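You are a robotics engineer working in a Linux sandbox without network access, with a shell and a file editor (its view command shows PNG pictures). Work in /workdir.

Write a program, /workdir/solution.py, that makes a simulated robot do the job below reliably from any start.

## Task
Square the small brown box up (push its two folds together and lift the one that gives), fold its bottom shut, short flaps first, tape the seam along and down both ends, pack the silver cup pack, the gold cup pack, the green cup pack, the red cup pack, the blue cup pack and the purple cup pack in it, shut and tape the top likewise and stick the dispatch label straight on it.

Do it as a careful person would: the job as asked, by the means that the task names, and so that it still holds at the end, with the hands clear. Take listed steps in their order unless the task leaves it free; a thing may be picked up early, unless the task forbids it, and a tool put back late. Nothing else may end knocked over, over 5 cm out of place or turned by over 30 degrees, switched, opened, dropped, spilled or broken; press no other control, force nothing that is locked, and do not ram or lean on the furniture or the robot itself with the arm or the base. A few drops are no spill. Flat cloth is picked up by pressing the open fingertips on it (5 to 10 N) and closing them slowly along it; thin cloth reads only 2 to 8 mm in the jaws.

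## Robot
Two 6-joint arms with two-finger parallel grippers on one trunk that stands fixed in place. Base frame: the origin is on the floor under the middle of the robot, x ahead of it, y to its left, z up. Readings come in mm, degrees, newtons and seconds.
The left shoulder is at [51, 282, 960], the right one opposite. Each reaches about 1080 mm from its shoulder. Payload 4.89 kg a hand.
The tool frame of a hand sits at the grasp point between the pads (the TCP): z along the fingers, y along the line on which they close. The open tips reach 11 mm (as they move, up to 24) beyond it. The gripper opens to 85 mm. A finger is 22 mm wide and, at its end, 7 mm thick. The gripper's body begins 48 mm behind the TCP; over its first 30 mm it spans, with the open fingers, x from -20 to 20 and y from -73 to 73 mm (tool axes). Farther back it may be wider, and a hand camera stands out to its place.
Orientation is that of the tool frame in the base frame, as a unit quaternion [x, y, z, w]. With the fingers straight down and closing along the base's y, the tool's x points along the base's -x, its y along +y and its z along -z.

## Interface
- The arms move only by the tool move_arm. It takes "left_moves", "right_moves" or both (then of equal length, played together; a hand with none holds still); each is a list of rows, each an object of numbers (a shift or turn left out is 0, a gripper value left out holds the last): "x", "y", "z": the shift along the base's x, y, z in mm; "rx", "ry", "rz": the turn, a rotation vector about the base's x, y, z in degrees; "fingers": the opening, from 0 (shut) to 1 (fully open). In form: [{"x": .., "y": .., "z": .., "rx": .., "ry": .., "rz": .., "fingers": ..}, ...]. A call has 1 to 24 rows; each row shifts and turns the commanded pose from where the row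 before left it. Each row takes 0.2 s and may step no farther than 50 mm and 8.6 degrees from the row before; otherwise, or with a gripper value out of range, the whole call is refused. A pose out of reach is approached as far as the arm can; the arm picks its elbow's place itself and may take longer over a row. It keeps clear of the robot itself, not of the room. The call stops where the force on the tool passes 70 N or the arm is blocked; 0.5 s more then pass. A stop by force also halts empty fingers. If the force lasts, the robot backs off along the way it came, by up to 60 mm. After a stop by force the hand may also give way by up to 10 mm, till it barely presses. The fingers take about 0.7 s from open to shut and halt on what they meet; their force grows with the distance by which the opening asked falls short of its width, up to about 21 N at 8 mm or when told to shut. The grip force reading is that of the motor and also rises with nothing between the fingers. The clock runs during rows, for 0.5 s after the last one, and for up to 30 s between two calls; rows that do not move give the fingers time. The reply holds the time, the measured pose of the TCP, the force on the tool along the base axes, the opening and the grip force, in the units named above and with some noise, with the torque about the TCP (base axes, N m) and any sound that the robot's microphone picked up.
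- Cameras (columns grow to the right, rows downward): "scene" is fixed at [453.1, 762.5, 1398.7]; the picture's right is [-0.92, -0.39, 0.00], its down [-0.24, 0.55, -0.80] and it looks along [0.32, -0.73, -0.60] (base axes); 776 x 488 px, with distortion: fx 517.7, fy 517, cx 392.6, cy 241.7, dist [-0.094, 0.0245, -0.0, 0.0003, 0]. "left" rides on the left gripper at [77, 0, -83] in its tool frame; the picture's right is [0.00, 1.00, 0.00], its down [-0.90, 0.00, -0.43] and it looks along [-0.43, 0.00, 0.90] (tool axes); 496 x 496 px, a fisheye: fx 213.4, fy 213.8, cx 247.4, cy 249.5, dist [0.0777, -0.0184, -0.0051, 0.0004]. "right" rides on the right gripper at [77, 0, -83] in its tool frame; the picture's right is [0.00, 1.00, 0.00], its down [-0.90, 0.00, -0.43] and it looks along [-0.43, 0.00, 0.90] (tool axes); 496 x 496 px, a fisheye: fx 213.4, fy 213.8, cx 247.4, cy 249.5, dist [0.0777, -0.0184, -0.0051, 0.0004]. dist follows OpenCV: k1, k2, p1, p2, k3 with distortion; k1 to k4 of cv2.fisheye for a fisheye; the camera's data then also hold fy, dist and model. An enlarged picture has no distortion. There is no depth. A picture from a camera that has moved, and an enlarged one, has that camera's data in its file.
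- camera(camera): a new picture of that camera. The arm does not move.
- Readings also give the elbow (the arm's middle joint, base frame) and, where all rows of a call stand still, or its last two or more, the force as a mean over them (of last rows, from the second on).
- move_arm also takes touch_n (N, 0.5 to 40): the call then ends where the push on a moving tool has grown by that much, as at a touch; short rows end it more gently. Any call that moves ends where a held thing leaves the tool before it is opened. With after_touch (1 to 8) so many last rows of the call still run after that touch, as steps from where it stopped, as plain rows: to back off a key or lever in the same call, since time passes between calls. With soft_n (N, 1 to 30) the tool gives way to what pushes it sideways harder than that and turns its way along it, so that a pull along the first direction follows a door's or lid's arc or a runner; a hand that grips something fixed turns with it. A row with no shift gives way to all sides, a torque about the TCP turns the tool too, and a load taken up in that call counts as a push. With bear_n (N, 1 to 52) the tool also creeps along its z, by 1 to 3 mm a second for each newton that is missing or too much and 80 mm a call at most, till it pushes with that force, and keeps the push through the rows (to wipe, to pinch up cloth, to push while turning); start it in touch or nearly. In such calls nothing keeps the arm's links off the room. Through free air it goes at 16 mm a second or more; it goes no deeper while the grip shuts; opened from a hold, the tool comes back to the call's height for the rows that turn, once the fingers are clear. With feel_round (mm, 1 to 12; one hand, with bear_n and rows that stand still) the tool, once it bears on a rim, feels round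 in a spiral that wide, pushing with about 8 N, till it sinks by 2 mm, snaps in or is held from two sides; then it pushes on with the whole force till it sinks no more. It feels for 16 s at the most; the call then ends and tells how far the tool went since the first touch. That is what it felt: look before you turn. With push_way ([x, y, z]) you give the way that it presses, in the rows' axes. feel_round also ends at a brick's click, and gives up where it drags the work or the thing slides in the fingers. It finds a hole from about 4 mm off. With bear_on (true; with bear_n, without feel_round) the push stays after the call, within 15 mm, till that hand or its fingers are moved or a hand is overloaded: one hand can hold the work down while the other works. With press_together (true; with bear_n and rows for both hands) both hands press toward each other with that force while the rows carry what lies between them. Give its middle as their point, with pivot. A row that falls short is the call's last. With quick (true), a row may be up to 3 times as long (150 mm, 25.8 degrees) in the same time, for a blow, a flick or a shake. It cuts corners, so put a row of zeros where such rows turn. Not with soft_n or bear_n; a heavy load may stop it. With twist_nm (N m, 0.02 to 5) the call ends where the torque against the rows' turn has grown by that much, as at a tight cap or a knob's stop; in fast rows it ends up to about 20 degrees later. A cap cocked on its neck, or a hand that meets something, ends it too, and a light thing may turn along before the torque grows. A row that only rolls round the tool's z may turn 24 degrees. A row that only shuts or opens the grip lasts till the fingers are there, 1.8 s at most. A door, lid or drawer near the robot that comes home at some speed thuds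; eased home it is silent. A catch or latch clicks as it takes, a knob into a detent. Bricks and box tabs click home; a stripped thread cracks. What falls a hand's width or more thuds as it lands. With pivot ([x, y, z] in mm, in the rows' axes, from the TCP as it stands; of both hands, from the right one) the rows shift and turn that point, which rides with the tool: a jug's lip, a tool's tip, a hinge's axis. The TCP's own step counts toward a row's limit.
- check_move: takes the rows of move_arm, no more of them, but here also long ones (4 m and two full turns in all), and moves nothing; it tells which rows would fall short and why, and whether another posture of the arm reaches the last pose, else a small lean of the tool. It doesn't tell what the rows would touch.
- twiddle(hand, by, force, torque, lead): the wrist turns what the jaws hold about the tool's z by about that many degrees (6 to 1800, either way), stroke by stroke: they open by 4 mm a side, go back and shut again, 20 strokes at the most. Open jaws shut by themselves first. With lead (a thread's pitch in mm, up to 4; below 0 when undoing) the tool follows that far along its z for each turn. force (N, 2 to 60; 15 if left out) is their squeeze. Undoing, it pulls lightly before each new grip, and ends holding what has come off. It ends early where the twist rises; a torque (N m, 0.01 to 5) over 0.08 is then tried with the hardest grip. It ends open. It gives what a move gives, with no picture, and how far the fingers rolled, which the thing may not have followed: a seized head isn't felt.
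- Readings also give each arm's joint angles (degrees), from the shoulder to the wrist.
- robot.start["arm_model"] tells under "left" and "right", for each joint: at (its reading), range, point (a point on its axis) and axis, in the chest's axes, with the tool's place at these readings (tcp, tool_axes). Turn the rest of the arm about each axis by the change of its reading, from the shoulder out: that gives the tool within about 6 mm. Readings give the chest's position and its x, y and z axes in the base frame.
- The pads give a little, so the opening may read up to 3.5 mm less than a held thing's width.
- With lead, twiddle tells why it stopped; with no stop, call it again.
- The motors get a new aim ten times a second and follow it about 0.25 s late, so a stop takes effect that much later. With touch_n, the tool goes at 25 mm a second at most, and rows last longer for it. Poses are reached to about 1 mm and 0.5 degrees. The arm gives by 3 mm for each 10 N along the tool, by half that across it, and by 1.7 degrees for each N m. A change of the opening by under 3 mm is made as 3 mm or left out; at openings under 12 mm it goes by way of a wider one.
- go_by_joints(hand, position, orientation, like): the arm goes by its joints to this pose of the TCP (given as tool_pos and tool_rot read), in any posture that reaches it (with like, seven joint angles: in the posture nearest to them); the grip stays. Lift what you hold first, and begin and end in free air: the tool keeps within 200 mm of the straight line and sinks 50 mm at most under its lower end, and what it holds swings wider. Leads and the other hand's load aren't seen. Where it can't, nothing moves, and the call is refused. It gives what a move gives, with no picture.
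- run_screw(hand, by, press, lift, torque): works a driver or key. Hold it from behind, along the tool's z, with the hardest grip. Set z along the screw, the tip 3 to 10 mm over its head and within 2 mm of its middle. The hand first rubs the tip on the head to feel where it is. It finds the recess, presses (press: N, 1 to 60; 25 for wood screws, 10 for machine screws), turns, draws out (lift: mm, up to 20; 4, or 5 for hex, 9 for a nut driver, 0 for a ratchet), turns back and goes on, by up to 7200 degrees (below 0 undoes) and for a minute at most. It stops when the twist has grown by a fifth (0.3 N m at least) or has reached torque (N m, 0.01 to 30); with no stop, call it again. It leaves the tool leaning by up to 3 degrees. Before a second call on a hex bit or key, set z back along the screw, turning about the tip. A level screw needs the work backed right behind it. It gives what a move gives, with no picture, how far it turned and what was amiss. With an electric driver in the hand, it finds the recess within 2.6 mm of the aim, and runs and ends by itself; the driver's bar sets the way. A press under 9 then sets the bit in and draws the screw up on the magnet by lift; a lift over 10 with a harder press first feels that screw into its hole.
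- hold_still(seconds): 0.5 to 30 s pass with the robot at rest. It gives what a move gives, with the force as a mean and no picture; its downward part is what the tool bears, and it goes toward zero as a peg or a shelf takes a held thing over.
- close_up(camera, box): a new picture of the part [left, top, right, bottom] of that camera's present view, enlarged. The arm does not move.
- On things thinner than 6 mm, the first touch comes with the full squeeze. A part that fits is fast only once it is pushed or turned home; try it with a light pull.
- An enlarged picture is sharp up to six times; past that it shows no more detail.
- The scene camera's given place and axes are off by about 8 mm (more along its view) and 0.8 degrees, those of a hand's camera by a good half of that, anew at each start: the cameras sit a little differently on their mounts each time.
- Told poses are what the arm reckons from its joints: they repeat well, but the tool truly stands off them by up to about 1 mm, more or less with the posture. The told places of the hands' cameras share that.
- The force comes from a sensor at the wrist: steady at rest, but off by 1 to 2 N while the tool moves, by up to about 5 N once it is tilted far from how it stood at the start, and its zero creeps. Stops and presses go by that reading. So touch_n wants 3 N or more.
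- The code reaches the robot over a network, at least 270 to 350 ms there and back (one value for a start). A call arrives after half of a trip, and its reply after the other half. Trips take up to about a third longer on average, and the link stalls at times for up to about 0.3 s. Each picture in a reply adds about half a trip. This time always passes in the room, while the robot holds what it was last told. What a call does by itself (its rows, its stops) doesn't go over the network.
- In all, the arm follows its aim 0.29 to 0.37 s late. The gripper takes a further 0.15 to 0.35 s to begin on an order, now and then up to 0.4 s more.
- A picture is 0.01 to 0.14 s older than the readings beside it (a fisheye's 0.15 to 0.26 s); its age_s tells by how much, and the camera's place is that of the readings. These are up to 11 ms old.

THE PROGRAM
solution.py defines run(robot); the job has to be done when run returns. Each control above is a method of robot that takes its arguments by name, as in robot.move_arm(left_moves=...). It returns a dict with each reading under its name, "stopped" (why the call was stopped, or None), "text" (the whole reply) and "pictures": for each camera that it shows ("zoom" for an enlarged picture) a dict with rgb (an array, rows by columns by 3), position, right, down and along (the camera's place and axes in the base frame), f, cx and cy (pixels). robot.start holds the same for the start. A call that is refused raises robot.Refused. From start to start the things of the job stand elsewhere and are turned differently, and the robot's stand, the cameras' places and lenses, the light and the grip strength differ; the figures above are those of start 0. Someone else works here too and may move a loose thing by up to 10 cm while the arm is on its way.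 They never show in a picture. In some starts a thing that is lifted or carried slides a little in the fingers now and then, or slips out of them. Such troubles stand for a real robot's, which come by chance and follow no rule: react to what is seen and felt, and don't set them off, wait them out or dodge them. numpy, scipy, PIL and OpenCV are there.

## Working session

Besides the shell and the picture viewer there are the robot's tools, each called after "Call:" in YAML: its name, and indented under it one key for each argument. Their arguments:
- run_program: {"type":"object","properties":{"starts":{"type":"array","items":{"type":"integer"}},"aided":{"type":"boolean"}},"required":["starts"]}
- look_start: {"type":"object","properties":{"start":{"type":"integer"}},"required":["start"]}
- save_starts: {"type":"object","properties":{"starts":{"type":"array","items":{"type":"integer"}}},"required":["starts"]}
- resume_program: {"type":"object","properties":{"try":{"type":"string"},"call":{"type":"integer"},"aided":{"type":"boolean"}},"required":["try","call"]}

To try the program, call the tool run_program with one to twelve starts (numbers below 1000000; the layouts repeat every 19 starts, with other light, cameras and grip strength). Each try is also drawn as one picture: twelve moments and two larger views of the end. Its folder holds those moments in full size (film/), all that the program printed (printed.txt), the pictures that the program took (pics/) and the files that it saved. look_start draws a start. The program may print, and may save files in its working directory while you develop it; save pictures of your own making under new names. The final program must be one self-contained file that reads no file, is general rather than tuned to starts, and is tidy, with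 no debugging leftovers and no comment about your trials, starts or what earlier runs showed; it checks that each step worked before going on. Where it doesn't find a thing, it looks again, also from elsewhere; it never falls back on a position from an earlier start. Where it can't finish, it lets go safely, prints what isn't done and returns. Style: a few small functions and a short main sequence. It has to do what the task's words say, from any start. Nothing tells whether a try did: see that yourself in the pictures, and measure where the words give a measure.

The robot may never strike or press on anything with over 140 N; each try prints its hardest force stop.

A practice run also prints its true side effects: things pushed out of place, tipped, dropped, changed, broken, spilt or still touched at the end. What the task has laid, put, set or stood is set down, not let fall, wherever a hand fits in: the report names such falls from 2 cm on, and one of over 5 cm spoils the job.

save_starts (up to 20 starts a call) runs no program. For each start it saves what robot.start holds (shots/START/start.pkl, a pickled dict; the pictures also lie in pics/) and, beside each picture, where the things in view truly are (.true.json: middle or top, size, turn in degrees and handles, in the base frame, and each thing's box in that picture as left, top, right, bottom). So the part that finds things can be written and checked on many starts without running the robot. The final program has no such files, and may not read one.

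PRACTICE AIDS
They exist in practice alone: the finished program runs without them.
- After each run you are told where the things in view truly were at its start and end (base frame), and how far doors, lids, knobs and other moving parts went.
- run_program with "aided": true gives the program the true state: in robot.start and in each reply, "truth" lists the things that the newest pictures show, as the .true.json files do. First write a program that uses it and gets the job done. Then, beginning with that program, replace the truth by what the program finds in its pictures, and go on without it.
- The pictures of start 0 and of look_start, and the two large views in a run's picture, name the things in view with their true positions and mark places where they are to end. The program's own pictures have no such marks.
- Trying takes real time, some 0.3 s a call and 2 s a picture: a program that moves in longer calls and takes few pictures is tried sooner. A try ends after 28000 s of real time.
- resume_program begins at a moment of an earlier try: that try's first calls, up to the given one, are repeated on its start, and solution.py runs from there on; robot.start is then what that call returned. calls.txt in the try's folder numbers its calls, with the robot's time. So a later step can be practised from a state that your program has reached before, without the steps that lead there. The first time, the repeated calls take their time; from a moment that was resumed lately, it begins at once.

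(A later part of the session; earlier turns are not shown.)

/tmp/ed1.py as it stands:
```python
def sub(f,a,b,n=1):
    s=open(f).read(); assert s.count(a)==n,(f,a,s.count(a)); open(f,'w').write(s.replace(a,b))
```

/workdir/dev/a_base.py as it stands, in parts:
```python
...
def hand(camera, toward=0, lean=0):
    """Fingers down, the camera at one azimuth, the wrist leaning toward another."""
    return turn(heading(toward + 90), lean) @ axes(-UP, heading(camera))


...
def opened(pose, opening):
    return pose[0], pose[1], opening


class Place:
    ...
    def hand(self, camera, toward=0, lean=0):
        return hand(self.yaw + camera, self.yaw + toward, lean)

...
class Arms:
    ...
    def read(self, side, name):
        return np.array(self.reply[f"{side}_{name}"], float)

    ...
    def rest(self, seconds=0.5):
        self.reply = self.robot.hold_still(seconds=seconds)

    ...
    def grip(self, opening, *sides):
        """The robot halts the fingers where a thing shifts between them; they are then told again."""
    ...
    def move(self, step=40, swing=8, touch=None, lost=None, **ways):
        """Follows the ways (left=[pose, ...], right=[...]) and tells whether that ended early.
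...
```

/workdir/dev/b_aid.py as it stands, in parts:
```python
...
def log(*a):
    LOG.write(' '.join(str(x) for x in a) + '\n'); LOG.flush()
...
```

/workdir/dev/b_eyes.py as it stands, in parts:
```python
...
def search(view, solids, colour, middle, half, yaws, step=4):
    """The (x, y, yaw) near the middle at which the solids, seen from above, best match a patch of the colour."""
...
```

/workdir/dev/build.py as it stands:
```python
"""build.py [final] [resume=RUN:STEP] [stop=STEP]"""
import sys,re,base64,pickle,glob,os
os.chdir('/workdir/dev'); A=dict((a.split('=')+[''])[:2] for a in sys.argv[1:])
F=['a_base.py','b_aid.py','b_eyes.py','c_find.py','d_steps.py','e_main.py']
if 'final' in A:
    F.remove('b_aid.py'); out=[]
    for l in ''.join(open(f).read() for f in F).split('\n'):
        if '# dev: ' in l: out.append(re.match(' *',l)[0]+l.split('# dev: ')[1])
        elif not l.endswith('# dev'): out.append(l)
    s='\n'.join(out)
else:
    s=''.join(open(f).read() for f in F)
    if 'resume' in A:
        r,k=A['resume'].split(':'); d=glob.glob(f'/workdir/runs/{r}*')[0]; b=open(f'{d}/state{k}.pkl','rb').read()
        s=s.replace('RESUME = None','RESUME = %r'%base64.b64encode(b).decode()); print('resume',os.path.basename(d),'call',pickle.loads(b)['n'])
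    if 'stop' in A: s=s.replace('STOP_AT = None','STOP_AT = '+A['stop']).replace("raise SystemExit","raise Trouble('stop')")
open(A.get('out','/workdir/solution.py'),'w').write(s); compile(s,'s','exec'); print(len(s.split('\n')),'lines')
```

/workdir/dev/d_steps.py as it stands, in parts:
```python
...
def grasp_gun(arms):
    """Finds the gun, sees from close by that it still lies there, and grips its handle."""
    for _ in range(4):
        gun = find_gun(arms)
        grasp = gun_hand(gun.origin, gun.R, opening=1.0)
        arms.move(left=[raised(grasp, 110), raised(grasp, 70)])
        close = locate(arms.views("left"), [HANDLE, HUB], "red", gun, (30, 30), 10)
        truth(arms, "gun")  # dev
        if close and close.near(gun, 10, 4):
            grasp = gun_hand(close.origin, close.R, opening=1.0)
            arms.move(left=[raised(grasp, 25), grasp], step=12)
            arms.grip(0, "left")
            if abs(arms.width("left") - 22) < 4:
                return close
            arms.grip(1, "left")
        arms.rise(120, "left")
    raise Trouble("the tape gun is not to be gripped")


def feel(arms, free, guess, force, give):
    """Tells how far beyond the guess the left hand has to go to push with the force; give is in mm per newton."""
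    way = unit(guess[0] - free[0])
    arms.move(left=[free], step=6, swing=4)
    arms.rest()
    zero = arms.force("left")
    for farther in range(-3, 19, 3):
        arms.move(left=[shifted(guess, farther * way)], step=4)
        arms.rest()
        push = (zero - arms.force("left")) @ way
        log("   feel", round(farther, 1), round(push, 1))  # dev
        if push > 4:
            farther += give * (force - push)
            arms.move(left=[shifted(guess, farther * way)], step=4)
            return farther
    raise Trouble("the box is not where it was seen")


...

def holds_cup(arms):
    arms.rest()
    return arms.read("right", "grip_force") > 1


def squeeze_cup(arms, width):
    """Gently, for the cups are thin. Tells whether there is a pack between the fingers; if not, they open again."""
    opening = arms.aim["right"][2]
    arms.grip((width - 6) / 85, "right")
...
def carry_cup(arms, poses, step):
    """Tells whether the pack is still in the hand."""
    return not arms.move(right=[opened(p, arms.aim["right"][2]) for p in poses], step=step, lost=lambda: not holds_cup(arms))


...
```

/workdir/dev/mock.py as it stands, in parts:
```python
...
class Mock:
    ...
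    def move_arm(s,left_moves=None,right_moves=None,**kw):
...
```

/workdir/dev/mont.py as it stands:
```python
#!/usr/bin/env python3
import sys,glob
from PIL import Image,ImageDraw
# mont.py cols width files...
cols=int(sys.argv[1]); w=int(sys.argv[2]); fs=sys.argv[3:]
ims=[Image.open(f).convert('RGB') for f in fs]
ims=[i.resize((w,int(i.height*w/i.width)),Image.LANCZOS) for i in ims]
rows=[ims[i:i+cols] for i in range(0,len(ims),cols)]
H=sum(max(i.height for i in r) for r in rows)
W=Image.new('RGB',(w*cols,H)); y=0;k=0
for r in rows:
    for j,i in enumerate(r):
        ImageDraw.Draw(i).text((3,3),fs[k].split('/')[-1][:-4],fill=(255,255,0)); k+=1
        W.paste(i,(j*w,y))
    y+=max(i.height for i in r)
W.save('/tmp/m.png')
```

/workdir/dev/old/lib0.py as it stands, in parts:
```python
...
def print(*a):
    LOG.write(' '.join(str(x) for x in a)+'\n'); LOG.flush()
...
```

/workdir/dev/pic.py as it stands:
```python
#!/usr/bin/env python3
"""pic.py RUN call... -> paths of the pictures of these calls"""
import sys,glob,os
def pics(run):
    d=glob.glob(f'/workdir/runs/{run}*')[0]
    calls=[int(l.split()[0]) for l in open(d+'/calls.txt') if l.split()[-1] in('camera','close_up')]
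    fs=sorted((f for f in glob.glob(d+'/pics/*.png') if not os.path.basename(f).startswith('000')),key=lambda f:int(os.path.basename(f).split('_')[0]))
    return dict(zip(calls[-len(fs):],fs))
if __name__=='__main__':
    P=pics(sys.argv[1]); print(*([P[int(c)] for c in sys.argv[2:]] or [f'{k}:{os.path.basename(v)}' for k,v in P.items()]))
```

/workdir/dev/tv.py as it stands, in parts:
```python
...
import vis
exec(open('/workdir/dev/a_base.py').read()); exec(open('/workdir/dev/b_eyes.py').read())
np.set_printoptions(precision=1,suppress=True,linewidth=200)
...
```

```bash
cd /workdir/dev; cat /workdir/runs/070_start111/log.txt; cat /workdir/runs/070_start111/printed.txt | tail -5;  grep -h "cup gripped" /workdir/runs/0{60,66,69}_*/log.txt | awk '{print $4, $NF}' | sort -n | awk '{a[NR]=$0} END{for(i=1;i<=12;i++)printf "%s | ",a[i]; print "...",a[int(NR/2)],a[NR]}'
```

```text
start 1.8 53.6 [742.7, -65.8, 801.8] [-0.8, 0.1, 0.3]
528.8 0.1 48.4 [-1.  0.  0.] [742.7 -66.1 801.5]
     T#2 gold cup pack [743.0, -65.0, 774.0] -115.0 0
530.7 2.5 47.2 [-1.5  0.   1.3] [742.6 -66.1 802.3]
532.1 4.4 48.0 [-1.2  0.1  0.7] [742.6 -66.1 802.2]
533.4 4.2 48.0 [-1.1  0.   0.5] [742.6 -66.1 802.2]
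534.8 4.7 48.0 [-1.2  0.   0.9] [742.6 -66.1 802.2]
     T#7 gold cup pack [742.0, -65.0, 774.0] -114.0 0
0.0 w46.0 | 0.0 w46.5 | 0.0 w46.5 | 0.0 w46.5 | 0.0 w46.5 | 0.0 w46.5 | 0.0 w46.5 | 0.0 w46.5 | 0.0 w46.5 | 0.0 w55.7 | 0.1 w46.5 | 0.1 w46.5 | ... 4.3 w47.2 20.4 w43.9
```

```bash
cd /workdir/dev; cat > /tmp/ed.py <<'E'
exec(open('/tmp/ed1.py').read())
sub('d_steps.py','''def holds_cup(arms):
    arms.rest()
    return arms.read("right", "grip_force") > 1
''','''def holds_cup(arms):
    """Fingers that a slip has jolted apart take a moment to settle."""
    for _ in range(3):
        arms.rest()
        if arms.read("right", "grip_force") > 1:
            return True
    return False
''')
sub('d_steps.py','''    """Tells whether the pack is still in the hand."""
    return not arms.move(right=[opened(p, arms.aim["right"][2]) for p in poses], step=step, lost=lambda: not holds_cup(arms))
''','''    """Tells whether the pack is still in the hand; if not, the fingers open."""
    opening = arms.aim["right"][2]
    lost = arms.move(right=[opened(pose, opening) for pose in poses], step=step, lost=lambda: not holds_cup(arms))
    if lost:
        arms.grip(opening + 13 / 85, "right")
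    return not lost
''')
sub('a_base.py','''        for _ in range(4):
            self.reply = self.robot.move_arm(**{f"{h}_moves": [{"fingers"''','''        for _ in range(6):
            self.reply = self.robot.move_arm(**{f"{h}_moves": [{"fingers"''')
E
python3 /tmp/ed.py
cd /workdir/runs; for r in 069_start{1092,1097,113,116,112}; do echo "-- $r"; awk '/STEP 5/,/STEP 6/' $r/log.txt | grep "close\|stands\|stock" | awk '/close/{ if ($(NF-2)+0<0.8 || 1) {n++; s=$0; sub(/.*\] /,"",s)} } {print}' | sed 's/   close \[[^]]*\]//; s/   stands/ |/; s/ \[[^]]*\] t/ t/' | tr -d '\n' | cut -c1-520; echo; done
```

```text
-- 069_start1092
 0.97 [1. 0.] 0.96 [0. 0.] | 1.0 t1 1.0 [ 2. -1.] 0.32 [-43. -42.]   stock ['silver'] ['gold', 'green', 'red', 'blue', 'purple'] 0.98 [1. 0.] 0.95 [1. 1.] | 0.89 t0 1.0 [ 1. -2.] 1.0 [ 2. -1.] | 0.98 t0 1.0 [ 1. -1.] 1.0 [0. 0.] | 0.99 t0 0.98 [ 0. -1.] 0.94 [0. 0.] | 0.98 t0 0.98 [0. 0.] 0.95 [0. 0.] | 0.88 t0   stock ['silver', 'gold', 'green', 'red', 'blue', 'purple'] []

-- 069_start1097
 0.98 [-1.  0.] 0.97 [-2.  0.] | 1.0 t1 1.0 [-1.  0.] 0.99 [-2.  0.] | 0.93 t0 1.0 [-1.  0.] 1.0 [-2.  0.] | 0.98 t0 1.0 [-1.  0.] 0.18 [ 16. -84.]   stock ['silver', 'gold', 'green'] ['red', 'blue', 'purple'] 1.0 [-1.  0.] 1.0 [-1.  0.] | 0.97 t1 0.91 [-1.  1.] 0.79 [-1.  2.] | 0.98 t0 0.98 [-1.  3.] 0.92 [-3.  2.]   stock ['silver', 'gold', 'green', 'red', 'blue'] []   stock ['silver', 'gold', 'green', 'red', 'blue'] ['purple'] 0.98 [-1.  2.] 0.92 [-2.  2.] | 0.92 t0   stock ['silver', 'gold', 'green', 'red', 'bl

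-- 069_start113
 0.95 [-2.  0.] 0.99 [-2.  0.] | 1.0 t1 1.0 [-1.  0.] 0.98 [-2.  1.] | 0.91 t0 0.99 [-2. -1.] 0.96 [-2.  0.] | 0.98 t0 1.0 [-1. -1.] 1.0 [-1. -1.] | 0.97 t0 0.9 [-2.  1.] 0.84 [-3.  1.] | 0.93 t0 0.97 [2. 2.] 0.97 [0. 2.] | 0.9 t0   stock ['silver', 'gold', 'green', 'red', 'blue', 'purple'] []

-- 069_start116
 0.9 [-1.  0.] 0.97 [-2.  1.] | 1.0 t1 0.97 [-1.  2.] 0.96 [-1.  3.] | 0.9 t0 1.0 [0. 2.] 1.0 [0. 3.] | 0.97 t0 0.99 [-2. -1.] 1.0 [-2. -1.] | 0.97 t0 0.86 [-1.  2.] 0.83 [-1.  3.] | 0.97 t0 0.97 [1. 1.] 0.9 [2. 1.] | 0.52 t0   stock ['silver', 'gold', 'green', 'red', 'blue'] []

-- 069_start112
 0.96 [ 0. -1.] 0.96 [-1. -1.] | 1.0 t1 1.0 [-2.  0.] 1.0 [-2.  0.] | 0.93 t0 1.0 [2. 1.] 0.97 [3. 0.] | 0.98 t0 1.0 [ 0. -2.] 1.0 [-1. -2.] | 0.97 t0 0.91 [-1.  1.] 0.83 [-1.  1.] | 0.97 t0 0.99 [2. 2.] 0.94 [0. 2.] | 0.91 t0   stock ['silver', 'gold', 'green', 'red', 'blue', 'purple'] []
```

```bash
cd /workdir/runs; awk '/STEP 5/,/STEP 6/' 069_start116/log.txt | tail -32 | cut -c1-150; grep -h "stands" 0{60,66,69}_*/log.txt | sort -k2 -n | head -12
```

```text
   slot [-55.  51. -43.] 270
   close [ 720. -108.  740.] 0.86 [-1.  2.]
   close [ 720. -107.  740.] 0.83 [-1.  3.]
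   way (265, 15)
cup gripped, force 5.7 #304 t=644 | r e[-0.2  0.1  0.3] F[-0.8,-0.2,0.4] w47.3
   low way (60, 155, 20) 8.5
   ! #308 move_arm 656.2 stopped in row 13 (right hand): the force on the tool changed by as much as was asked; the
set 2 #308 t=656 | r e[0. 0. 0.] F[-0.7,0.2,-0.3] w47.3
   stands 0.97 [  0.6  -1.9 -49.1] t0
   slot [-55. -51. -43.] 90
   close [ 812. -123.  740.] 0.97 [1. 1.]
   close [ 813. -123.  740.] 0.9 [2. 1.]
   way (95, 15)
cup gripped, force 5.2 #323 t=681 | r e[ 0.1 -0.3  0.5] F[-1.8,0.8,4.1] w47.3
   low way (60, 245, 20) 5.5
   ! #327 move_arm 691.8 stopped in row 7 (right hand): the force on the tool changed by as much as was asked; the 
set 20 #327 t=692 | r e[0. 0. 0.] F[-1.7,1.8,1.4] w46.8
   stands 0.52 [  0.6 -13.1 -49.1] t0
   box standing_shape [711.6 149.8  -0.1 185.3] 0.87
     T#336 bbf=90 btf=-1 bw=88 ftf=-0 lbf=90 ltf=0 lw=92 rtf=0 | in None None | front [712.0, 237.0, 792.0] 1.0 90
   cup purple [934. -55. 803.] -0.5
   stock ['silver', 'gold', 'green', 'red', 'blue'] []
     T#349 red cup pack [628.0, 144.0, 781.0] 169.0 0
   stray [652.6  76.8 780. ] 0.92 -> [661.6  78.8 780. ] 0 False 0.93
     T#352 silver cup pack [695.0, 144.0, 778.0] 78.0 1
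     T#352 gold cup pack [723.0, 190.0, 778.0] -34.0 0
     T#352 green cup pack [723.0, 94.0, 778.0] -79.0 0
     T#352 red cup pack [628.0, 144.0, 781.0] 169.0 0
     T#352 blue cup pack [656.0, 193.0, 781.0] 131.0 0
     T#352 purple cup pack [655.0, 80.0, 781.0] -34.0 0
   stray way (75, 10, 0, 52.0) -16.4
== STEP 6 fold the top shut #353 t=748
   stands 0.52 [  0.6 -13.1 -49.1] t0
   stands 0.83 [  0.6  -3.2 -48.2] t0
   stands 0.86 [  0.   -1.4 -49.1] t0
   stands 0.88 [  0.1   0.6 -53. ] t0
   stands 0.88 [  0.4  -1.6 -48.6] t0
   stands 0.88 [  1.6   4.2 -51.7] t0
   stands 0.88 [ -1.    0.8 -49. ] t0
   stands 0.89 [  0.7   0.3 -52. ] t0
   stands 0.89 [  0.7  -1.6 -49.6] t0
   stands 0.89 [  1.    0.7 -51.9] t0
   stands 0.89 [  1.2   0.9 -52.4] t0
   stands 0.89 [ -0.4  -1.2 -49. ] t0
```

```bash
cd /workdir/runs; grep -B3 "STEP 5" 069_start116/log.txt | cut -c1-150; grep -h "^set " 0{60,66,69}_*/log.txt | awk '{print $2}' | sort -n | uniq -c | tr '\n' ' ' | tr -s ' '; echo; grep "^set \([6-9]\|[12][0-9]\) " 0{60,66,69}_*/log.txt | cut -c1-110; cd ../dev;  python3 mont.py 3 400 $(python3 pic.py 069_start116 320 332 339 2>/dev/null) || python3 pic.py 069_start116 | tr ' ' '\n' | awk -F: '$1>315&&$1<353' | tr '\n' ' '
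```

```text
rolled #209 t=456 | l e[ 0.8  4.6 -0.8] F[0.1,13.5,1.2] w43.2 | r e[-1.3 -4.1  0.6] F[-1.2,-13.4,-1.9] w43.2
   box standing_shape [710.  143.5  -0.6 189.1] 0.8
     T#216 bbf=90 btf=1 bw=88 ftf=-0 lbf=92 ltf=0 lw=92 rtf=0 | in None None | front [712.0, 237.0, 792.0] 0.0 90
== STEP 5 pack the cup packs #216 t=466
 19 -6 4 -4 18 -3 62 -2 8 -1 3 -0 7 0 41 1 45 2 3 3 1 5 2 6 1 8 2 9 4 17 1 18 1 20 1 21 2 22 
060_start103/log.txt:set 8 #321 t=695 | r e[0. 0. 0.] F[-0.1,0.0,0.0] w47.6
060_start103/log.txt:set 6 #443 t=980 | r e[0. 0. 0.] F[-0.7,0.3,0.5] w47.6
060_start105/log.txt:set 9 #233 t=488 | r e[0. 0. 0.] F[-0.1,1.3,0.5] w47.1
060_start107/log.txt:set 18 #239 t=505 | r e[0. 0. 0.] F[-0.1,0.2,-0.7] w47.1
060_start88/log.txt:set 22 #329 t=681 | r e[0. 0. 0.] F[-0.2,0.5,0.0] w46.8
066_start1020/log.txt:set 9 #233 t=500 | r e[0. 0. 0.] F[0.0,1.4,0.0] w47.5
066_start1020/log.txt:set 22 #255 t=541 | r e[0. 0. 0.] F[0.9,0.5,0.5] w47.2
066_start1069/log.txt:set 21 #287 t=589 | r e[0. 0. 0.] F[-0.2,0.6,-0.4] w47.2
066_start1093/log.txt:set 17 #233 t=494 | r e[0. 0. 0.] F[0.2,0.4,0.2] w47.2
066_start1097/log.txt:set 6 #355 t=755 | r e[0. 0. 0.] F[0.0,0.2,0.0] w47.5
069_start111/log.txt:set 17 #390 t=796 | r e[0. 0. 0.] F[-0.7,-0.5,-0.1] w47.2
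069_start111/log.txt:set 17 #470 t=961 | r e[0. 0. 0.] F[-0.6,-0.2,0.1] w64.0
069_start116/log.txt:set 17 #251 t=539 | r e[0. 0. 0.] F[-0.3,-0.2,-0.6] w46.8
069_start116/log.txt:set 20 #327 t=692 | r e[0. 0. 0.] F[-1.7,1.8,1.4] w46.8
```

```bash
cd /workdir/runs; python3 - <<'E'
import glob,re
rows=[]
for f in sorted(glob.glob('0[56][0-9]_*/log.txt')):
    L=open(f,errors='ignore').read().split('\n'); g=None; seqs=[]; cur=[]
    for l in L:
        m=re.search(r'grip (\d+\.\d+)',l)
        if m and 'seat' in l: g=float(m[1])
        m=re.match(r'   feel (\S+) (\S+)',l)
        if m:
            if m[1]=='-3' and cur: seqs.append(cur); cur=[]
            cur.append(float(m[2]))
    if cur: seqs.append(cur)
    if g and g<24 and seqs: rows.append((g,f[:-8],seqs))
for g,f,s in sorted(rows)[:14]: print(g,f,' | '.join(' '.join('%.1f'%x for x in q) for q in s))
E
```

```text
20.8 069_start117 2.8 4.2 | 1.2 5.7 | 3.1 3.8 4.5 | 2.4 3.3 4.6 | 1.7 5.6 | 3.0 4.5
20.9 066_start106 2.3 4.3 | 2.7 6.3 | 4.1 | 1.7 3.7 4.4 | 4.5 | 3.0 2.2 2.2 2.4 1.9 1.4 2.9 2.2
21.2 066_start1076 2.3 4.0 | 4.9 | 3.0 3.2 4.7 | 1.4 2.3 4.1 | 5.0 | 4.4
21.8 051_start57 2.0 3.3 4.3 | 2.5 5.9 | 4.1 | 2.3 3.6 4.7 | 2.7 6.9 | 4.9
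22.0 055_start91 3.3 4.8 | 6.9 | 3.1 3.9 3.9 5.4
22.1 060_start109 2.8 4.5 | 0.1 5.3 | 3.9 4.9
22.3 050_start36 1.2 2.7 3.9 3.6 4.6 | 3.2 7.1 | 5.3
22.4 053_start66 2.0 4.0 5.0 | 0.9 5.9 | 5.2
23.2 069_start1082 2.8 4.5 | 0.3 3.4 6.3 | 2.7 4.7 | 2.1 4.2 | 0.2 5.3 | 4.6
23.7 066_start1081 2.3 3.6 5.1 | 2.7 6.2 | 5.0 | 1.2 3.7 4.9 | 4.9 | 5.2
```

```bash
cd /workdir/dev; cat > /tmp/ed.py <<'E'
exec(open('/tmp/ed1.py').read())
sub('d_steps.py','''        if push > 4:
''','''        if push > min(4, 5 - farther / 6):  # weak jaws give way before the push grows further
''')
E
python3 /tmp/ed.py; python3 build.py;  OMP_NUM_THREADS=1 ./py dry.py 0 5 2>&1 | cut -c1-100 | tail; cat > sumry.py <<'E'
#!/usr/bin/env python3
"""sumry.py NNN : unusual events of each run in a batch"""
import sys,glob,re
for f in sorted(glob.glob(f'/workdir/runs/{sys.argv[1]}_*/log.txt')):
    L=open(f,errors='ignore').read().split('\n'); step=-1; ev=[]; grip=''
    for l in L:
        if l.startswith('== STEP'): step=int(l.split()[2])
        n=re.search(r'#(\d+)',l); n=n[1] if n else ''
        if 'left the tool' in l and step in (1,2,3,4,5,6,7): ev.append(f'{step}:slip{n}')
        if 'thud' in l: ev.append(f'{step}:THUD{n}')
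        if l.startswith('TROUBLE'): ev.append(l)
        if l.startswith('on roll'): ev.append('onroll')
        if m:=re.match(r'   seat \[(.*?)\] (\S+) grip (\S+)',l):
            grip=m[3]
            if float(m[2])<.6: ev.append(f'{step}:seat{m[2]}')
        if m:=re.match(r'   (stands|close \[.*?\]) (\S+)',l):
            if float(m[2])<.75: ev.append(m[1][:5]+m[2])
        if m:=re.match(r'   (box \w+|locate \w+|calibrated) \[.*?\] (\S+)',l):
            if float(m[2])<(.7 if 'box' in m[1] or 'white' in m[1] else .8): ev.append(f'{step}:{m[1]}={m[2]}')
        if m:=re.match(r'set (\d+)',l):
            if int(m[1])>5: ev.append('set'+m[1])
        if l.startswith('   stray [') : ev.append('stray'+l.split()[-1])
        if l.startswith('   route') and step==0: ev.append('r')
        if l.startswith('label pinched'): ev.append('L')
    print(f.split('/')[3][4:],grip,' '.join(ev))
E
python3 sumry.py 069
```

```text
1592 lines
layout 0 t=751 gun(710, 603, -31) (325,10) (60,185,20)7.5 (235,15) (60,155,100)3.2 (125,15) (60,245,
layout 5 t=744 gun(721, 541, -12) (295,10) (60,185,20)7.5 (265,15) (0,185,20)6.4 (95,15) (60,245,20)
start106 21.1 0:locate brown=0.63 r 3:slip135 3:locate red=0.62 3:locate red=0.39 3:locate red=0.27 3:locate red=0.41 TROUBLE the tape gun is not to be seen
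start1082 23.2 0:locate brown=0.7 r L
start1092 37.5 0:locate brown=0.68 r close0.32 5:slip306 L
start1097 26.5 0:locate brown=0.69 r close0.18 5:slip348 5:THUD348 stray0.9 L
start110 43.6 0:locate brown=0.72 r 5:slip222 5:slip299 L
start111 27.9 0:locate brown=0.72 r 5:slip248 5:THUD250 5:slip277 5:slip279 5:THUD279 stray0.88 5:slip310 5:slip314 5:THUD314 stray0.85 stray0.5 stray0.93 close0.17 stray0.72 stray0.36 stray0.94 5:slip385 set17 stray0.79 stray0.36 stray0.92 5:slip466 set17 5:slip477 5:slip478 5:slip479 5:slip480 stray0.92 stray0.91 5:slip549 5:slip550 5:slip562 5:slip563 5:slip595 5:slip596 L
start112 31.6 0:locate brown=0.69 r 7:slip410 L
start113 33.7 0:locate brown=0.7 r 4:slip211 5:slip226 5:slip246 5:slip247 5:slip248 5:slip249 5:slip268 5:slip269 5:slip270 5:slip271 5:slip291 5:slip292 5:slip293 5:slip294 5:slip332 L
start114 38.1 0:locate brown=0.67 r 3:seat0.06 5:slip281 7:slip410 L
start115 42.8 0:locate brown=0.75 r 5:slip242 L
start116 42.1 0:locate brown=0.61 r 3:seat0.5 3:seat0.57 5:slip227 set17 set20 stand0.52 stray0.93 7:seat0.55 L
start117 20.8 0:locate brown=0.71 r 3:slip135 onroll 3:slip149 7:seat0.23 7:seat0.31 L
```

Call:
run_program:
  starts: [106,118,119,120,121,122,123,124,125,126,127,128]
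  aided: true

```text
start 106: the program ran to its end; ended at 401 s after 189 calls; force stops 0; side effects: none; picture: runs/071_start106/film.png
truly, at the start (base frame, mm): small brown box middle [728.0, 224.0, 742.0], turned -85.0 degrees; silver cup pack middle [700.0, -181.0, 774.0], turned -50.0 degrees; small brown box inside top [684.0, 220.0, 833.0], turned -85.0 degrees; gold cup pack middle [794.0, -181.0, 774.0], turned -104.0 degrees; green cup pack middle [787.0, -273.0, 774.0], turned -151.0 degrees; red cup pack middle [695.0, -271.0, 774.0], turned 6.0 degrees; blue cup pack middle [876.0, -214.0, 774.0], turned -175.0 degrees; purple cup pack middle [886.0, -288.0, 774.0], turned -176.0 degrees; dispatch label middle [1004.0, -177.0, 815.0], turned -69.0 degrees; small brown box left bottom flap middle [632.0, 256.0, 749.0], turned to 0.0 degrees (shut 90.0, open 0.0); small brown box front bottom flap middle [632.0, 216.0, 742.0], turned to 0.0 degrees (shut 90.0, open 0.0); small brown box left wall middle [724.0, 264.0, 749.0], turned to 2.0 degrees (shut 90.0, open 0.0); small brown box back bottom flap middle [648.0, 37.0, 752.0], turned to 0.0 degrees (shut 90.0, open 0.0); small brown box right bottom flap middle [656.0, -3.0, 745.0], turned to -0.0 degrees (shut 90.0, open 0.0); small brown box back wall middle [744.0, 45.0, 752.0], turned to 178.0 degrees (shut 90.0, open 0.0); small brown box left top flap middle [816.0, 273.0, 749.0], turned to 0.0 degrees (shut 90.0, open 0.0)
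truly, at the end (base frame, mm): small brown box middle [642.0, 223.0, 881.0], turned -143.0 degrees; silver cup pack middle [700.0, -181.0, 774.0], turned -50.0 degrees; gold cup pack middle [794.0, -181.0, 774.0], turned -104.0 degrees; green cup pack middle [787.0, -273.0, 774.0], turned -151.0 degrees; red cup pack middle [695.0, -271.0, 774.0], turned 6.0 degrees; blue cup pack middle [876.0, -214.0, 774.0], turned -175.0 degrees; purple cup pack middle [886.0, -288.0, 774.0], turned -176.0 degrees; dispatch label middle [1004.0, -177.0, 815.0], turned -69.0 degrees; small brown box front bottom flap middle [664.0, 194.0, 959.0], turned to 53.6 degrees (shut 90.0, open 0.0); small brown box right bottom flap middle [630.0, 101.0, 924.0], turned to 95.2 degrees (shut 90.0, open 0.0); small brown box right wall middle [594.0, 73.0, 881.0], turned to 91.8 degrees (shut 90.0, open 0.0); small brown box back bottom flap middle [735.0, 110.0, 959.0], turned to 53.7 degrees (shut 90.0, open 0.0); small brown box left bottom flap middle [769.0, 202.0, 926.0], turned to 93.4 degrees (shut 90.0, open 0.0); small brown box back wall middle [757.0, 80.0, 881.0], turned to 88.2 degrees (shut 90.0, open 0.0); small brown box left wall middle [805.0, 231.0, 881.0], turned to 91.8 degrees (shut 90.0, open 0.0); small brown box right top flap middle [594.0, 73.0, 789.0], turned to -0.0 degrees (shut 90.0, open 0.0)
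truly, parts that move: small brown box left bottom flap turns from 90 (shut) to 0 (open) degrees: 0 at the start, -2.1 to 155.5 on the way, 93.4 at the end; small brown box front bottom flap turns from 90 (shut) to 0 (open) degrees: 0 at the start, -0.3 to 90.4 on the way, 53.6 at the end; small brown box left wall turns from 90 (shut) to 0 (open) degrees: 2 at the start, 2 to 135 on the way, 91.8 at the end; small brown box back bottom flap turns from 90 (shut) to 0 (open) degrees: 0 at the start, 0 to 90.7 on the way, 53.7 at the end; small brown box right bottom flap turns from 90 (shut) to 0 (open) degrees: -0 at the start, -0.4 to 158.2 on the way, 95.2 at the end; small brown box back wall turns from 90 (shut) to 0 (open) degrees: 178 at the start, 45 to 178 on the way, 88.2 at the end; small brown box left top flap turns from 90 (shut) to 0 (open) degrees: 0 at the start, 0 to 0 on the way, -0 at the end; small brown box back top flap turns from 90 (shut) to 0 (open) degrees: 0 at the start, 0 to 0 on the way, 0 at the end
Stopped, because the tape does not hold the flaps. Not done: tape the bottom, turn the box over, pack the cup packs, fold the top shut, tape the top, stick the label on.

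start 118: the program ran to its end; ended at 1062 s after 502 calls; force stops 0; side effects: none; picture: runs/071_start118/film.png
truly, at the start (base frame, mm): small brown box middle [763.0, 316.0, 742.0], turned -95.0 degrees; silver cup pack middle [676.0, -17.0, 774.0], turned 63.0 degrees; small brown box inside top [718.0, 320.0, 833.0], turned -95.0 degrees; gold cup pack middle [778.0, -77.0, 774.0], turned 128.0 degrees; green cup pack middle [902.0, -61.0, 774.0], turned 72.0 degrees; red cup pack middle [680.0, -104.0, 774.0], turned -158.0 degrees; blue cup pack middle [709.0, -189.0, 774.0], turned 58.0 degrees; purple cup pack middle [873.0, -148.0, 774.0], turned -121.0 degrees; dispatch label middle [1044.0, -36.0, 815.0], turned -115.0 degrees; small brown box left bottom flap middle [674.0, 364.0, 749.0], turned to 0.0 degrees (shut 90.0, open 0.0); small brown box front bottom flap middle [667.0, 325.0, 742.0], turned to 0.0 degrees (shut 90.0, open 0.0); small brown box left wall middle [766.0, 356.0, 749.0], turned to 2.0 degrees (shut 90.0, open 0.0); small brown box back bottom flap middle [650.0, 145.0, 752.0], turned to 0.0 degrees (shut 90.0, open 0.0); small brown box back wall middle [746.0, 137.0, 752.0], turned to 178.0 degrees (shut 90.0, open 0.0); small brown box right bottom flap middle [651.0, 105.0, 745.0], turned to -0.0 degrees (shut 90.0, open 0.0); small brown box left top flap middle [858.0, 348.0, 749.0], turned to 0.0 degrees (shut 90.0, open 0.0)
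truly, at the end (base frame, mm): small brown box middle [656.0, 222.0, 792.0], turned 38.0 degrees; dispatch label middle [681.0, 176.0, 845.0], turned -53.0 degrees; small brown box left top flap middle [643.0, 94.0, 839.0], turned to 89.9 degrees (shut 90.0, open 0.0); small brown box front top flap middle [684.0, 186.0, 843.0], turned to 90.2 degrees (shut 90.0, open 0.0); small brown box left wall middle [607.0, 67.0, 792.0], turned to 91.6 degrees (shut 90.0, open 0.0); small brown box back top flap middle [737.0, 110.0, 843.0], turned to 90.2 degrees (shut 90.0, open 0.0); small brown box right top flap middle [778.0, 202.0, 838.0], turned to 92.0 degrees (shut 90.0, open 0.0); small brown box back wall middle [765.0, 74.0, 792.0], turned to 88.4 degrees (shut 90.0, open 0.0); small brown box right wall middle [815.0, 229.0, 792.0], turned to 91.6 degrees (shut 90.0, open 0.0)
truly, parts that move: small brown box left bottom flap turns from 90 (shut) to 0 (open) degrees: 0 at the start, -0.3 to 150.6 on the way, 89.9 at the end; small brown box front bottom flap turns from 90 (shut) to 0 (open) degrees: 0 at the start, 0 to 90.3 on the way, 90 at the end; small brown box left wall turns from 90 (shut) to 0 (open) degrees: 2 at the start, 2 to 135 on the way, 91.6 at the end; small brown box back bottom flap turns from 90 (shut) to 0 (open) degrees: 0 at the start, 0 to 90.3 on the way, 90 at the end; small brown box back wall turns from 90 (shut) to 0 (open) degrees: 178 at the start, 45 to 178 on the way, 88.4 at the end; small brown box right bottom flap turns from 90 (shut) to 0 (open) degrees: -0 at the start, -0.7 to 155.4 on the way, 89.7 at the end; small brown box left top flap turns from 90 (shut) to 0 (open) degrees: 0 at the start, 0 to 104.2 on the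 way, 89.9 at the end; small brown box back top flap turns from 90 (shut) to 0 (open) degrees: 0 at the start, -0.2 to 90.3 on the way, 90.2 at the end

start 119: the program ran to its end; ended at 399 s after 184 calls; force stops 1, the hardest at 78 N; side effects: none; picture: runs/071_start119/film.png
truly, at the start (base frame, mm): small brown box middle [752.0, 251.0, 742.0], turned -90.0 degrees; silver cup pack middle [703.0, -103.0, 774.0], turned -166.0 degrees; small brown box inside top [707.0, 251.0, 833.0], turned -90.0 degrees; gold cup pack middle [838.0, -208.0, 774.0], turned 6.0 degrees; green cup pack middle [844.0, -101.0, 774.0], turned -126.0 degrees; red cup pack middle [675.0, -177.0, 774.0], turned -2.0 degrees; blue cup pack middle [740.0, -262.0, 774.0], turned -75.0 degrees; purple cup pack middle [838.0, -293.0, 774.0], turned -32.0 degrees; dispatch label middle [1008.0, -129.0, 815.0], turned -85.0 degrees; small brown box front bottom flap middle [655.0, 250.0, 742.0], turned to 0.0 degrees (shut 90.0, open 0.0); small brown box left bottom flap middle [659.0, 290.0, 749.0], turned to 0.0 degrees (shut 90.0, open 0.0); small brown box back bottom flap middle [657.0, 70.0, 752.0], turned to 0.0 degrees (shut 90.0, open 0.0); small brown box left wall middle [751.0, 291.0, 749.0], turned to 2.0 degrees (shut 90.0, open 0.0); small brown box back wall middle [753.0, 71.0, 752.0], turned to 178.0 degrees (shut 90.0, open 0.0); small brown box left top flap middle [844.0, 292.0, 749.0], turned to 0.0 degrees (shut 90.0, open 0.0); small brown box front top flap middle [848.0, 252.0, 742.0], turned to 0.0 degrees (shut 90.0, open 0.0)
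truly, at the end (base frame, mm): small brown box middle [651.0, 222.0, 881.0], turned -143.0 degrees; silver cup pack middle [703.0, -103.0, 774.0], turned -166.0 degrees; small brown box inside top [705.0, 148.0, 926.0], turned -143.0 degrees; gold cup pack middle [838.0, -208.0, 774.0], turned 6.0 degrees; green cup pack middle [844.0, -101.0, 774.0], turned -126.0 degrees; red cup pack middle [675.0, -177.0, 774.0], turned -2.0 degrees; blue cup pack middle [740.0, -262.0, 774.0], turned -75.0 degrees; purple cup pack middle [838.0, -293.0, 774.0], turned -32.0 degrees; dispatch label middle [1008.0, -129.0, 815.0], turned -85.0 degrees; small brown box right bottom flap middle [637.0, 98.0, 926.0], turned to 92.5 degrees (shut 90.0, open 0.0); small brown box right wall middle [601.0, 70.0, 881.0], turned to 90.7 degrees (shut 90.0, open 0.0); small brown box front bottom flap middle [678.0, 185.0, 932.0], turned to 90.3 degrees (shut 90.0, open 0.0); small brown box back bottom flap middle [735.0, 112.0, 932.0], turned to 90.4 degrees (shut 90.0, open 0.0); small brown box left bottom flap middle [776.0, 200.0, 926.0], turned to 93.3 degrees (shut 90.0, open 0.0); small brown box back wall middle [762.0, 76.0, 881.0], turned to 89.3 degrees (shut 90.0, open 0.0); small brown box left wall middle [812.0, 227.0, 881.0], turned to 90.7 degrees (shut 90.0, open 0.0)
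truly, parts that move: small brown box front bottom flap turns from 90 (shut) to 0 (open) degrees: 0 at the start, 0 to 90.4 on the way, 90.3 at the end; small brown box left bottom flap turns from 90 (shut) to 0 (open) degrees: 0 at the start, -1.5 to 155.5 on the way, 93.3 at the end; small brown box back bottom flap turns from 90 (shut) to 0 (open) degrees: 0 at the start, 0 to 90.4 on the way, 90.4 at the end; small brown box left wall turns from 90 (shut) to 0 (open) degrees: 2 at the start, 2 to 135 on the way, 90.7 at the end; small brown box back wall turns from 90 (shut) to 0 (open) degrees: 178 at the start, 45 to 178 on the way, 89.3 at the end; small brown box left top flap turns from 90 (shut) to 0 (open) degrees: 0 at the start, 0 to 0 on the way, -0 at the end; small brown box front top flap turns from 90 (shut) to 0 (open) degrees: 0 at the start, 0 to 0.2 on the way, 0.2 at the end; small brown box back top flap turns from 90 (shut) to 0 (open) degrees: 0 at the start, 0 to 0 on the way, 0 at the end
Stopped, because stopped in row 16 (left hand): the force on the tool passed its limit at 78 N (the readings are from after the stop); the commanded pose is now the measured one. Not done: tape the bottom, turn the box over, pack the cup packs, fold the top shut, tape the top, stick the label on.

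start 120: the program ran to its end; ended at 1025 s after 491 calls; force stops 0; side effects: none; picture: runs/071_start120/film.png
truly, at the start (base frame, mm): small brown box middle [765.0, 290.0, 742.0], turned -90.0 degrees; silver cup pack middle [679.0, -92.0, 774.0], turned -90.0 degrees; small brown box inside top [720.0, 290.0, 833.0], turned -90.0 degrees; gold cup pack middle [745.0, -95.0, 774.0], turned -90.0 degrees; green cup pack middle [854.0, -76.0, 774.0], turned -6.0 degrees; red cup pack middle [607.0, -210.0, 774.0], turned 135.0 degrees; blue cup pack middle [738.0, -208.0, 774.0], turned 12.0 degrees; purple cup pack middle [872.0, -250.0, 774.0], turned -6.0 degrees; dispatch label middle [940.0, -130.0, 815.0], turned -90.0 degrees; small brown box left bottom flap middle [673.0, 330.0, 749.0], turned to 0.0 degrees (shut 90.0, open 0.0); small brown box front bottom flap middle [669.0, 290.0, 742.0], turned to 0.0 degrees (shut 90.0, open 0.0); small brown box back bottom flap middle [669.0, 110.0, 752.0], turned to 0.0 degrees (shut 90.0, open 0.0); small brown box left wall middle [765.0, 330.0, 749.0], turned to 2.0 degrees (shut 90.0, open 0.0); small brown box right bottom flap middle [673.0, 70.0, 745.0], turned to -0.0 degrees (shut 90.0, open 0.0); small brown box back wall middle [765.0, 110.0, 752.0], turned to 178.0 degrees (shut 90.0, open 0.0); small brown box right wall middle [765.0, 70.0, 745.0], turned to 2.0 degrees (shut 90.0, open 0.0)
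truly, at the end (base frame, mm): small brown box middle [651.0, 221.0, 792.0], turned 36.0 degrees; dispatch label middle [677.0, 174.0, 845.0], turned -54.0 degrees; small brown box left top flap middle [635.0, 97.0, 839.0], turned to 90.0 degrees (shut 90.0, open 0.0); small brown box front top flap middle [677.0, 184.0, 843.0], turned to 90.2 degrees (shut 90.0, open 0.0); small brown box left wall middle [599.0, 70.0, 792.0], turned to 89.3 degrees (shut 90.0, open 0.0); small brown box back top flap middle [733.0, 111.0, 843.0], turned to 90.2 degrees (shut 90.0, open 0.0); small brown box right top flap middle [775.0, 198.0, 836.0], turned to 94.0 degrees (shut 90.0, open 0.0); small brown box back wall middle [760.0, 74.0, 792.0], turned to 90.7 degrees (shut 90.0, open 0.0); small brown box right wall middle [812.0, 225.0, 792.0], turned to 89.3 degrees (shut 90.0, open 0.0); red tape gun middle [790.0, 545.0, 769.0], turned -8.0 degrees
truly, parts that move: small brown box left bottom flap turns from 90 (shut) to 0 (open) degrees: 0 at the start, -2.2 to 155.3 on the way, 90 at the end; small brown box front bottom flap turns from 90 (shut) to 0 (open) degrees: 0 at the start, 0 to 90.4 on the way, 90 at the end; small brown box back bottom flap turns from 90 (shut) to 0 (open) degrees: 0 at the start, 0 to 90.4 on the way, 90 at the end; small brown box left wall turns from 90 (shut) to 0 (open) degrees: 2 at the start, 2 to 135 on the way, 89.3 at the end; small brown box right bottom flap turns from 90 (shut) to 0 (open) degrees: -0 at the start, -0.3 to 155.1 on the way, 89.7 at the end; small brown box back wall turns from 90 (shut) to 0 (open) degrees: 178 at the start, 45 to 178 on the way, 90.7 at the end; small brown box right wall turns from 90 (shut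) to 0 (open) degrees: 2 at the start, 2 to 135 on the way, 89.3 at the end; small brown box back top flap turns from 90 (shut) to 0 (open) degrees: 0 at the start, -0.5 to 90.3 on the way, 90.2 at the end

start 121: the program ran to its end; ended at 1007 s after 489 calls; force stops 0; side effects: none; picture: runs/071_start121/film.png
truly, at the start (base frame, mm): small brown box middle [765.0, 290.0, 742.0], turned -90.0 degrees; silver cup pack middle [660.0, -95.0, 774.0], turned -99.0 degrees; small brown box inside top [720.0, 290.0, 833.0], turned -90.0 degrees; gold cup pack middle [747.0, -85.0, 774.0], turned 149.0 degrees; green cup pack middle [865.0, -61.0, 774.0], turned -81.0 degrees; red cup pack middle [624.0, -207.0, 774.0], turned 36.0 degrees; blue cup pack middle [744.0, -206.0, 774.0], turned -19.0 degrees; purple cup pack middle [825.0, -215.0, 774.0], turned -81.0 degrees; dispatch label middle [940.0, -130.0, 815.0], turned -90.0 degrees; small brown box left bottom flap middle [673.0, 330.0, 749.0], turned to 0.0 degrees (shut 90.0, open 0.0); small brown box front bottom flap middle [669.0, 290.0, 742.0], turned to 0.0 degrees (shut 90.0, open 0.0); small brown box left wall middle [765.0, 330.0, 749.0], turned to 2.0 degrees (shut 90.0, open 0.0); small brown box back bottom flap middle [669.0, 110.0, 752.0], turned to 0.0 degrees (shut 90.0, open 0.0); label feeder middle [966.0, -130.0, 777.0], turned -90.0 degrees; small brown box right bottom flap middle [673.0, 70.0, 745.0], turned to -0.0 degrees (shut 90.0, open 0.0); small brown box back wall middle [765.0, 110.0, 752.0], turned to 178.0 degrees (shut 90.0, open 0.0)
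truly, at the end (base frame, mm): small brown box middle [653.0, 221.0, 792.0], turned 37.0 degrees; dispatch label middle [679.0, 175.0, 845.0], turned -53.0 degrees; small brown box left top flap middle [638.0, 95.0, 839.0], turned to 90.0 degrees (shut 90.0, open 0.0); small brown box front top flap middle [680.0, 184.0, 843.0], turned to 90.2 degrees (shut 90.0, open 0.0); small brown box left wall middle [601.0, 68.0, 792.0], turned to 90.4 degrees (shut 90.0, open 0.0); small brown box back top flap middle [734.0, 109.0, 843.0], turned to 90.2 degrees (shut 90.0, open 0.0); small brown box right top flap middle [776.0, 198.0, 836.0], turned to 93.5 degrees (shut 90.0, open 0.0); small brown box back wall middle [761.0, 73.0, 792.0], turned to 89.6 degrees (shut 90.0, open 0.0); small brown box right wall middle [813.0, 225.0, 792.0], turned to 90.4 degrees (shut 90.0, open 0.0); red tape gun middle [787.0, 543.0, 769.0], turned -7.0 degrees
truly, parts that move: small brown box left bottom flap turns from 90 (shut) to 0 (open) degrees: 0 at the start, -0.5 to 158.4 on the way, 90 at the end; small brown box front bottom flap turns from 90 (shut) to 0 (open) degrees: 0 at the start, 0 to 90.4 on the way, 90 at the end; small brown box left wall turns from 90 (shut) to 0 (open) degrees: 2 at the start, 2 to 135 on the way, 90.4 at the end; small brown box back bottom flap turns from 90 (shut) to 0 (open) degrees: 0 at the start, 0 to 90.4 on the way, 90 at the end; small brown box right bottom flap turns from 90 (shut) to 0 (open) degrees: -0 at the start, -0.9 to 153.9 on the way, 89.7 at the end; small brown box back wall turns from 90 (shut) to 0 (open) degrees: 178 at the start, 45 to 178 on the way, 89.6 at the end; small brown box right wall turns from 90 (shut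) to 0 (open) degrees: 2 at the start, 2 to 135 on the way, 90.4 at the end; small brown box back top flap turns from 90 (shut) to 0 (open) degrees: 0 at the start, 0 to 90.3 on the way, 90.2 at the end

start 122: the program ran to its end; ended at 1020 s after 487 calls; force stops 0; side effects: none; picture: runs/071_start122/film.png
truly, at the start (base frame, mm): silver cup pack middle [717.0, -67.0, 774.0], turned 119.0 degrees; small brown box inside top [757.0, 293.0, 833.0], turned -105.0 degrees; gold cup pack middle [763.0, -253.0, 774.0], turned -83.0 degrees; green cup pack middle [822.0, -76.0, 774.0], turned -58.0 degrees; red cup pack middle [641.0, -173.0, 774.0], turned 134.0 degrees; blue cup pack middle [780.0, -174.0, 774.0], turned -89.0 degrees; purple cup pack middle [883.0, -223.0, 774.0], turned -179.0 degrees; dispatch label middle [992.0, -115.0, 815.0], turned -65.0 degrees; small brown box back bottom flap middle [660.0, 134.0, 752.0], turned to 0.0 degrees (shut 90.0, open 0.0); small brown box right bottom flap middle [653.0, 94.0, 745.0], turned to -0.0 degrees (shut 90.0, open 0.0); small brown box front bottom flap middle [708.0, 307.0, 742.0], turned to 0.0 degrees (shut 90.0, open 0.0); small brown box back wall middle [752.0, 108.0, 752.0], turned to 178.0 degrees (shut 90.0, open 0.0); small brown box left bottom flap middle [722.0, 345.0, 749.0], turned to 0.0 degrees (shut 90.0, open 0.0)
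truly, at the end (base frame, mm): small brown box middle [654.0, 221.0, 792.0], turned 37.0 degrees; dispatch label middle [680.0, 173.0, 845.0], turned -53.0 degrees; small brown box left top flap middle [640.0, 93.0, 839.0], turned to 90.0 degrees (shut 90.0, open 0.0); small brown box front top flap middle [682.0, 184.0, 843.0], turned to 90.2 degrees (shut 90.0, open 0.0); small brown box left wall middle [603.0, 66.0, 792.0], turned to 91.5 degrees (shut 90.0, open 0.0); small brown box back top flap middle [734.0, 108.0, 843.0], turned to 90.2 degrees (shut 90.0, open 0.0); small brown box right top flap middle [776.0, 199.0, 837.0], turned to 93.1 degrees (shut 90.0, open 0.0); small brown box back wall middle [761.0, 71.0, 792.0], turned to 88.5 degrees (shut 90.0, open 0.0); red tape gun middle [758.0, 530.0, 769.0], turned -6.0 degrees; small brown box right wall middle [813.0, 226.0, 792.0], turned to 91.5 degrees (shut 90.0, open 0.0)
truly, parts that move: small brown box back bottom flap turns from 90 (shut) to 0 (open) degrees: 0 at the start, 0 to 90.4 on the way, 90 at the end; small brown box right bottom flap turns from 90 (shut) to 0 (open) degrees: -0 at the start, -1.4 to 154.7 on the way, 89.8 at the end; small brown box front bottom flap turns from 90 (shut) to 0 (open) degrees: 0 at the start, 0 to 90.4 on the way, 90 at the end; small brown box back wall turns from 90 (shut) to 0 (open) degrees: 178 at the start, 45 to 178 on the way, 88.5 at the end; small brown box left bottom flap turns from 90 (shut) to 0 (open) degrees: 0 at the start, -1.8 to 156.6 on the way, 90 at the end; small brown box left wall turns from 90 (shut) to 0 (open) degrees: 2 at the start, 2 to 135 on the way, 91.5 at the end; small brown box back top flap turns from 90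 (shut) to 0 (open) degrees: 0 at the start, 0 to 90.3 on the way, 90.2 at the end; small brown box right wall turns from 90 (shut) to 0 (open) degrees: 2 at the start, 2 to 135 on the way, 91.5 at the end

start 123: the program ran to its end; ended at 1094 s after 510 calls; force stops 0; side effects: none; picture: runs/071_start123/film.png
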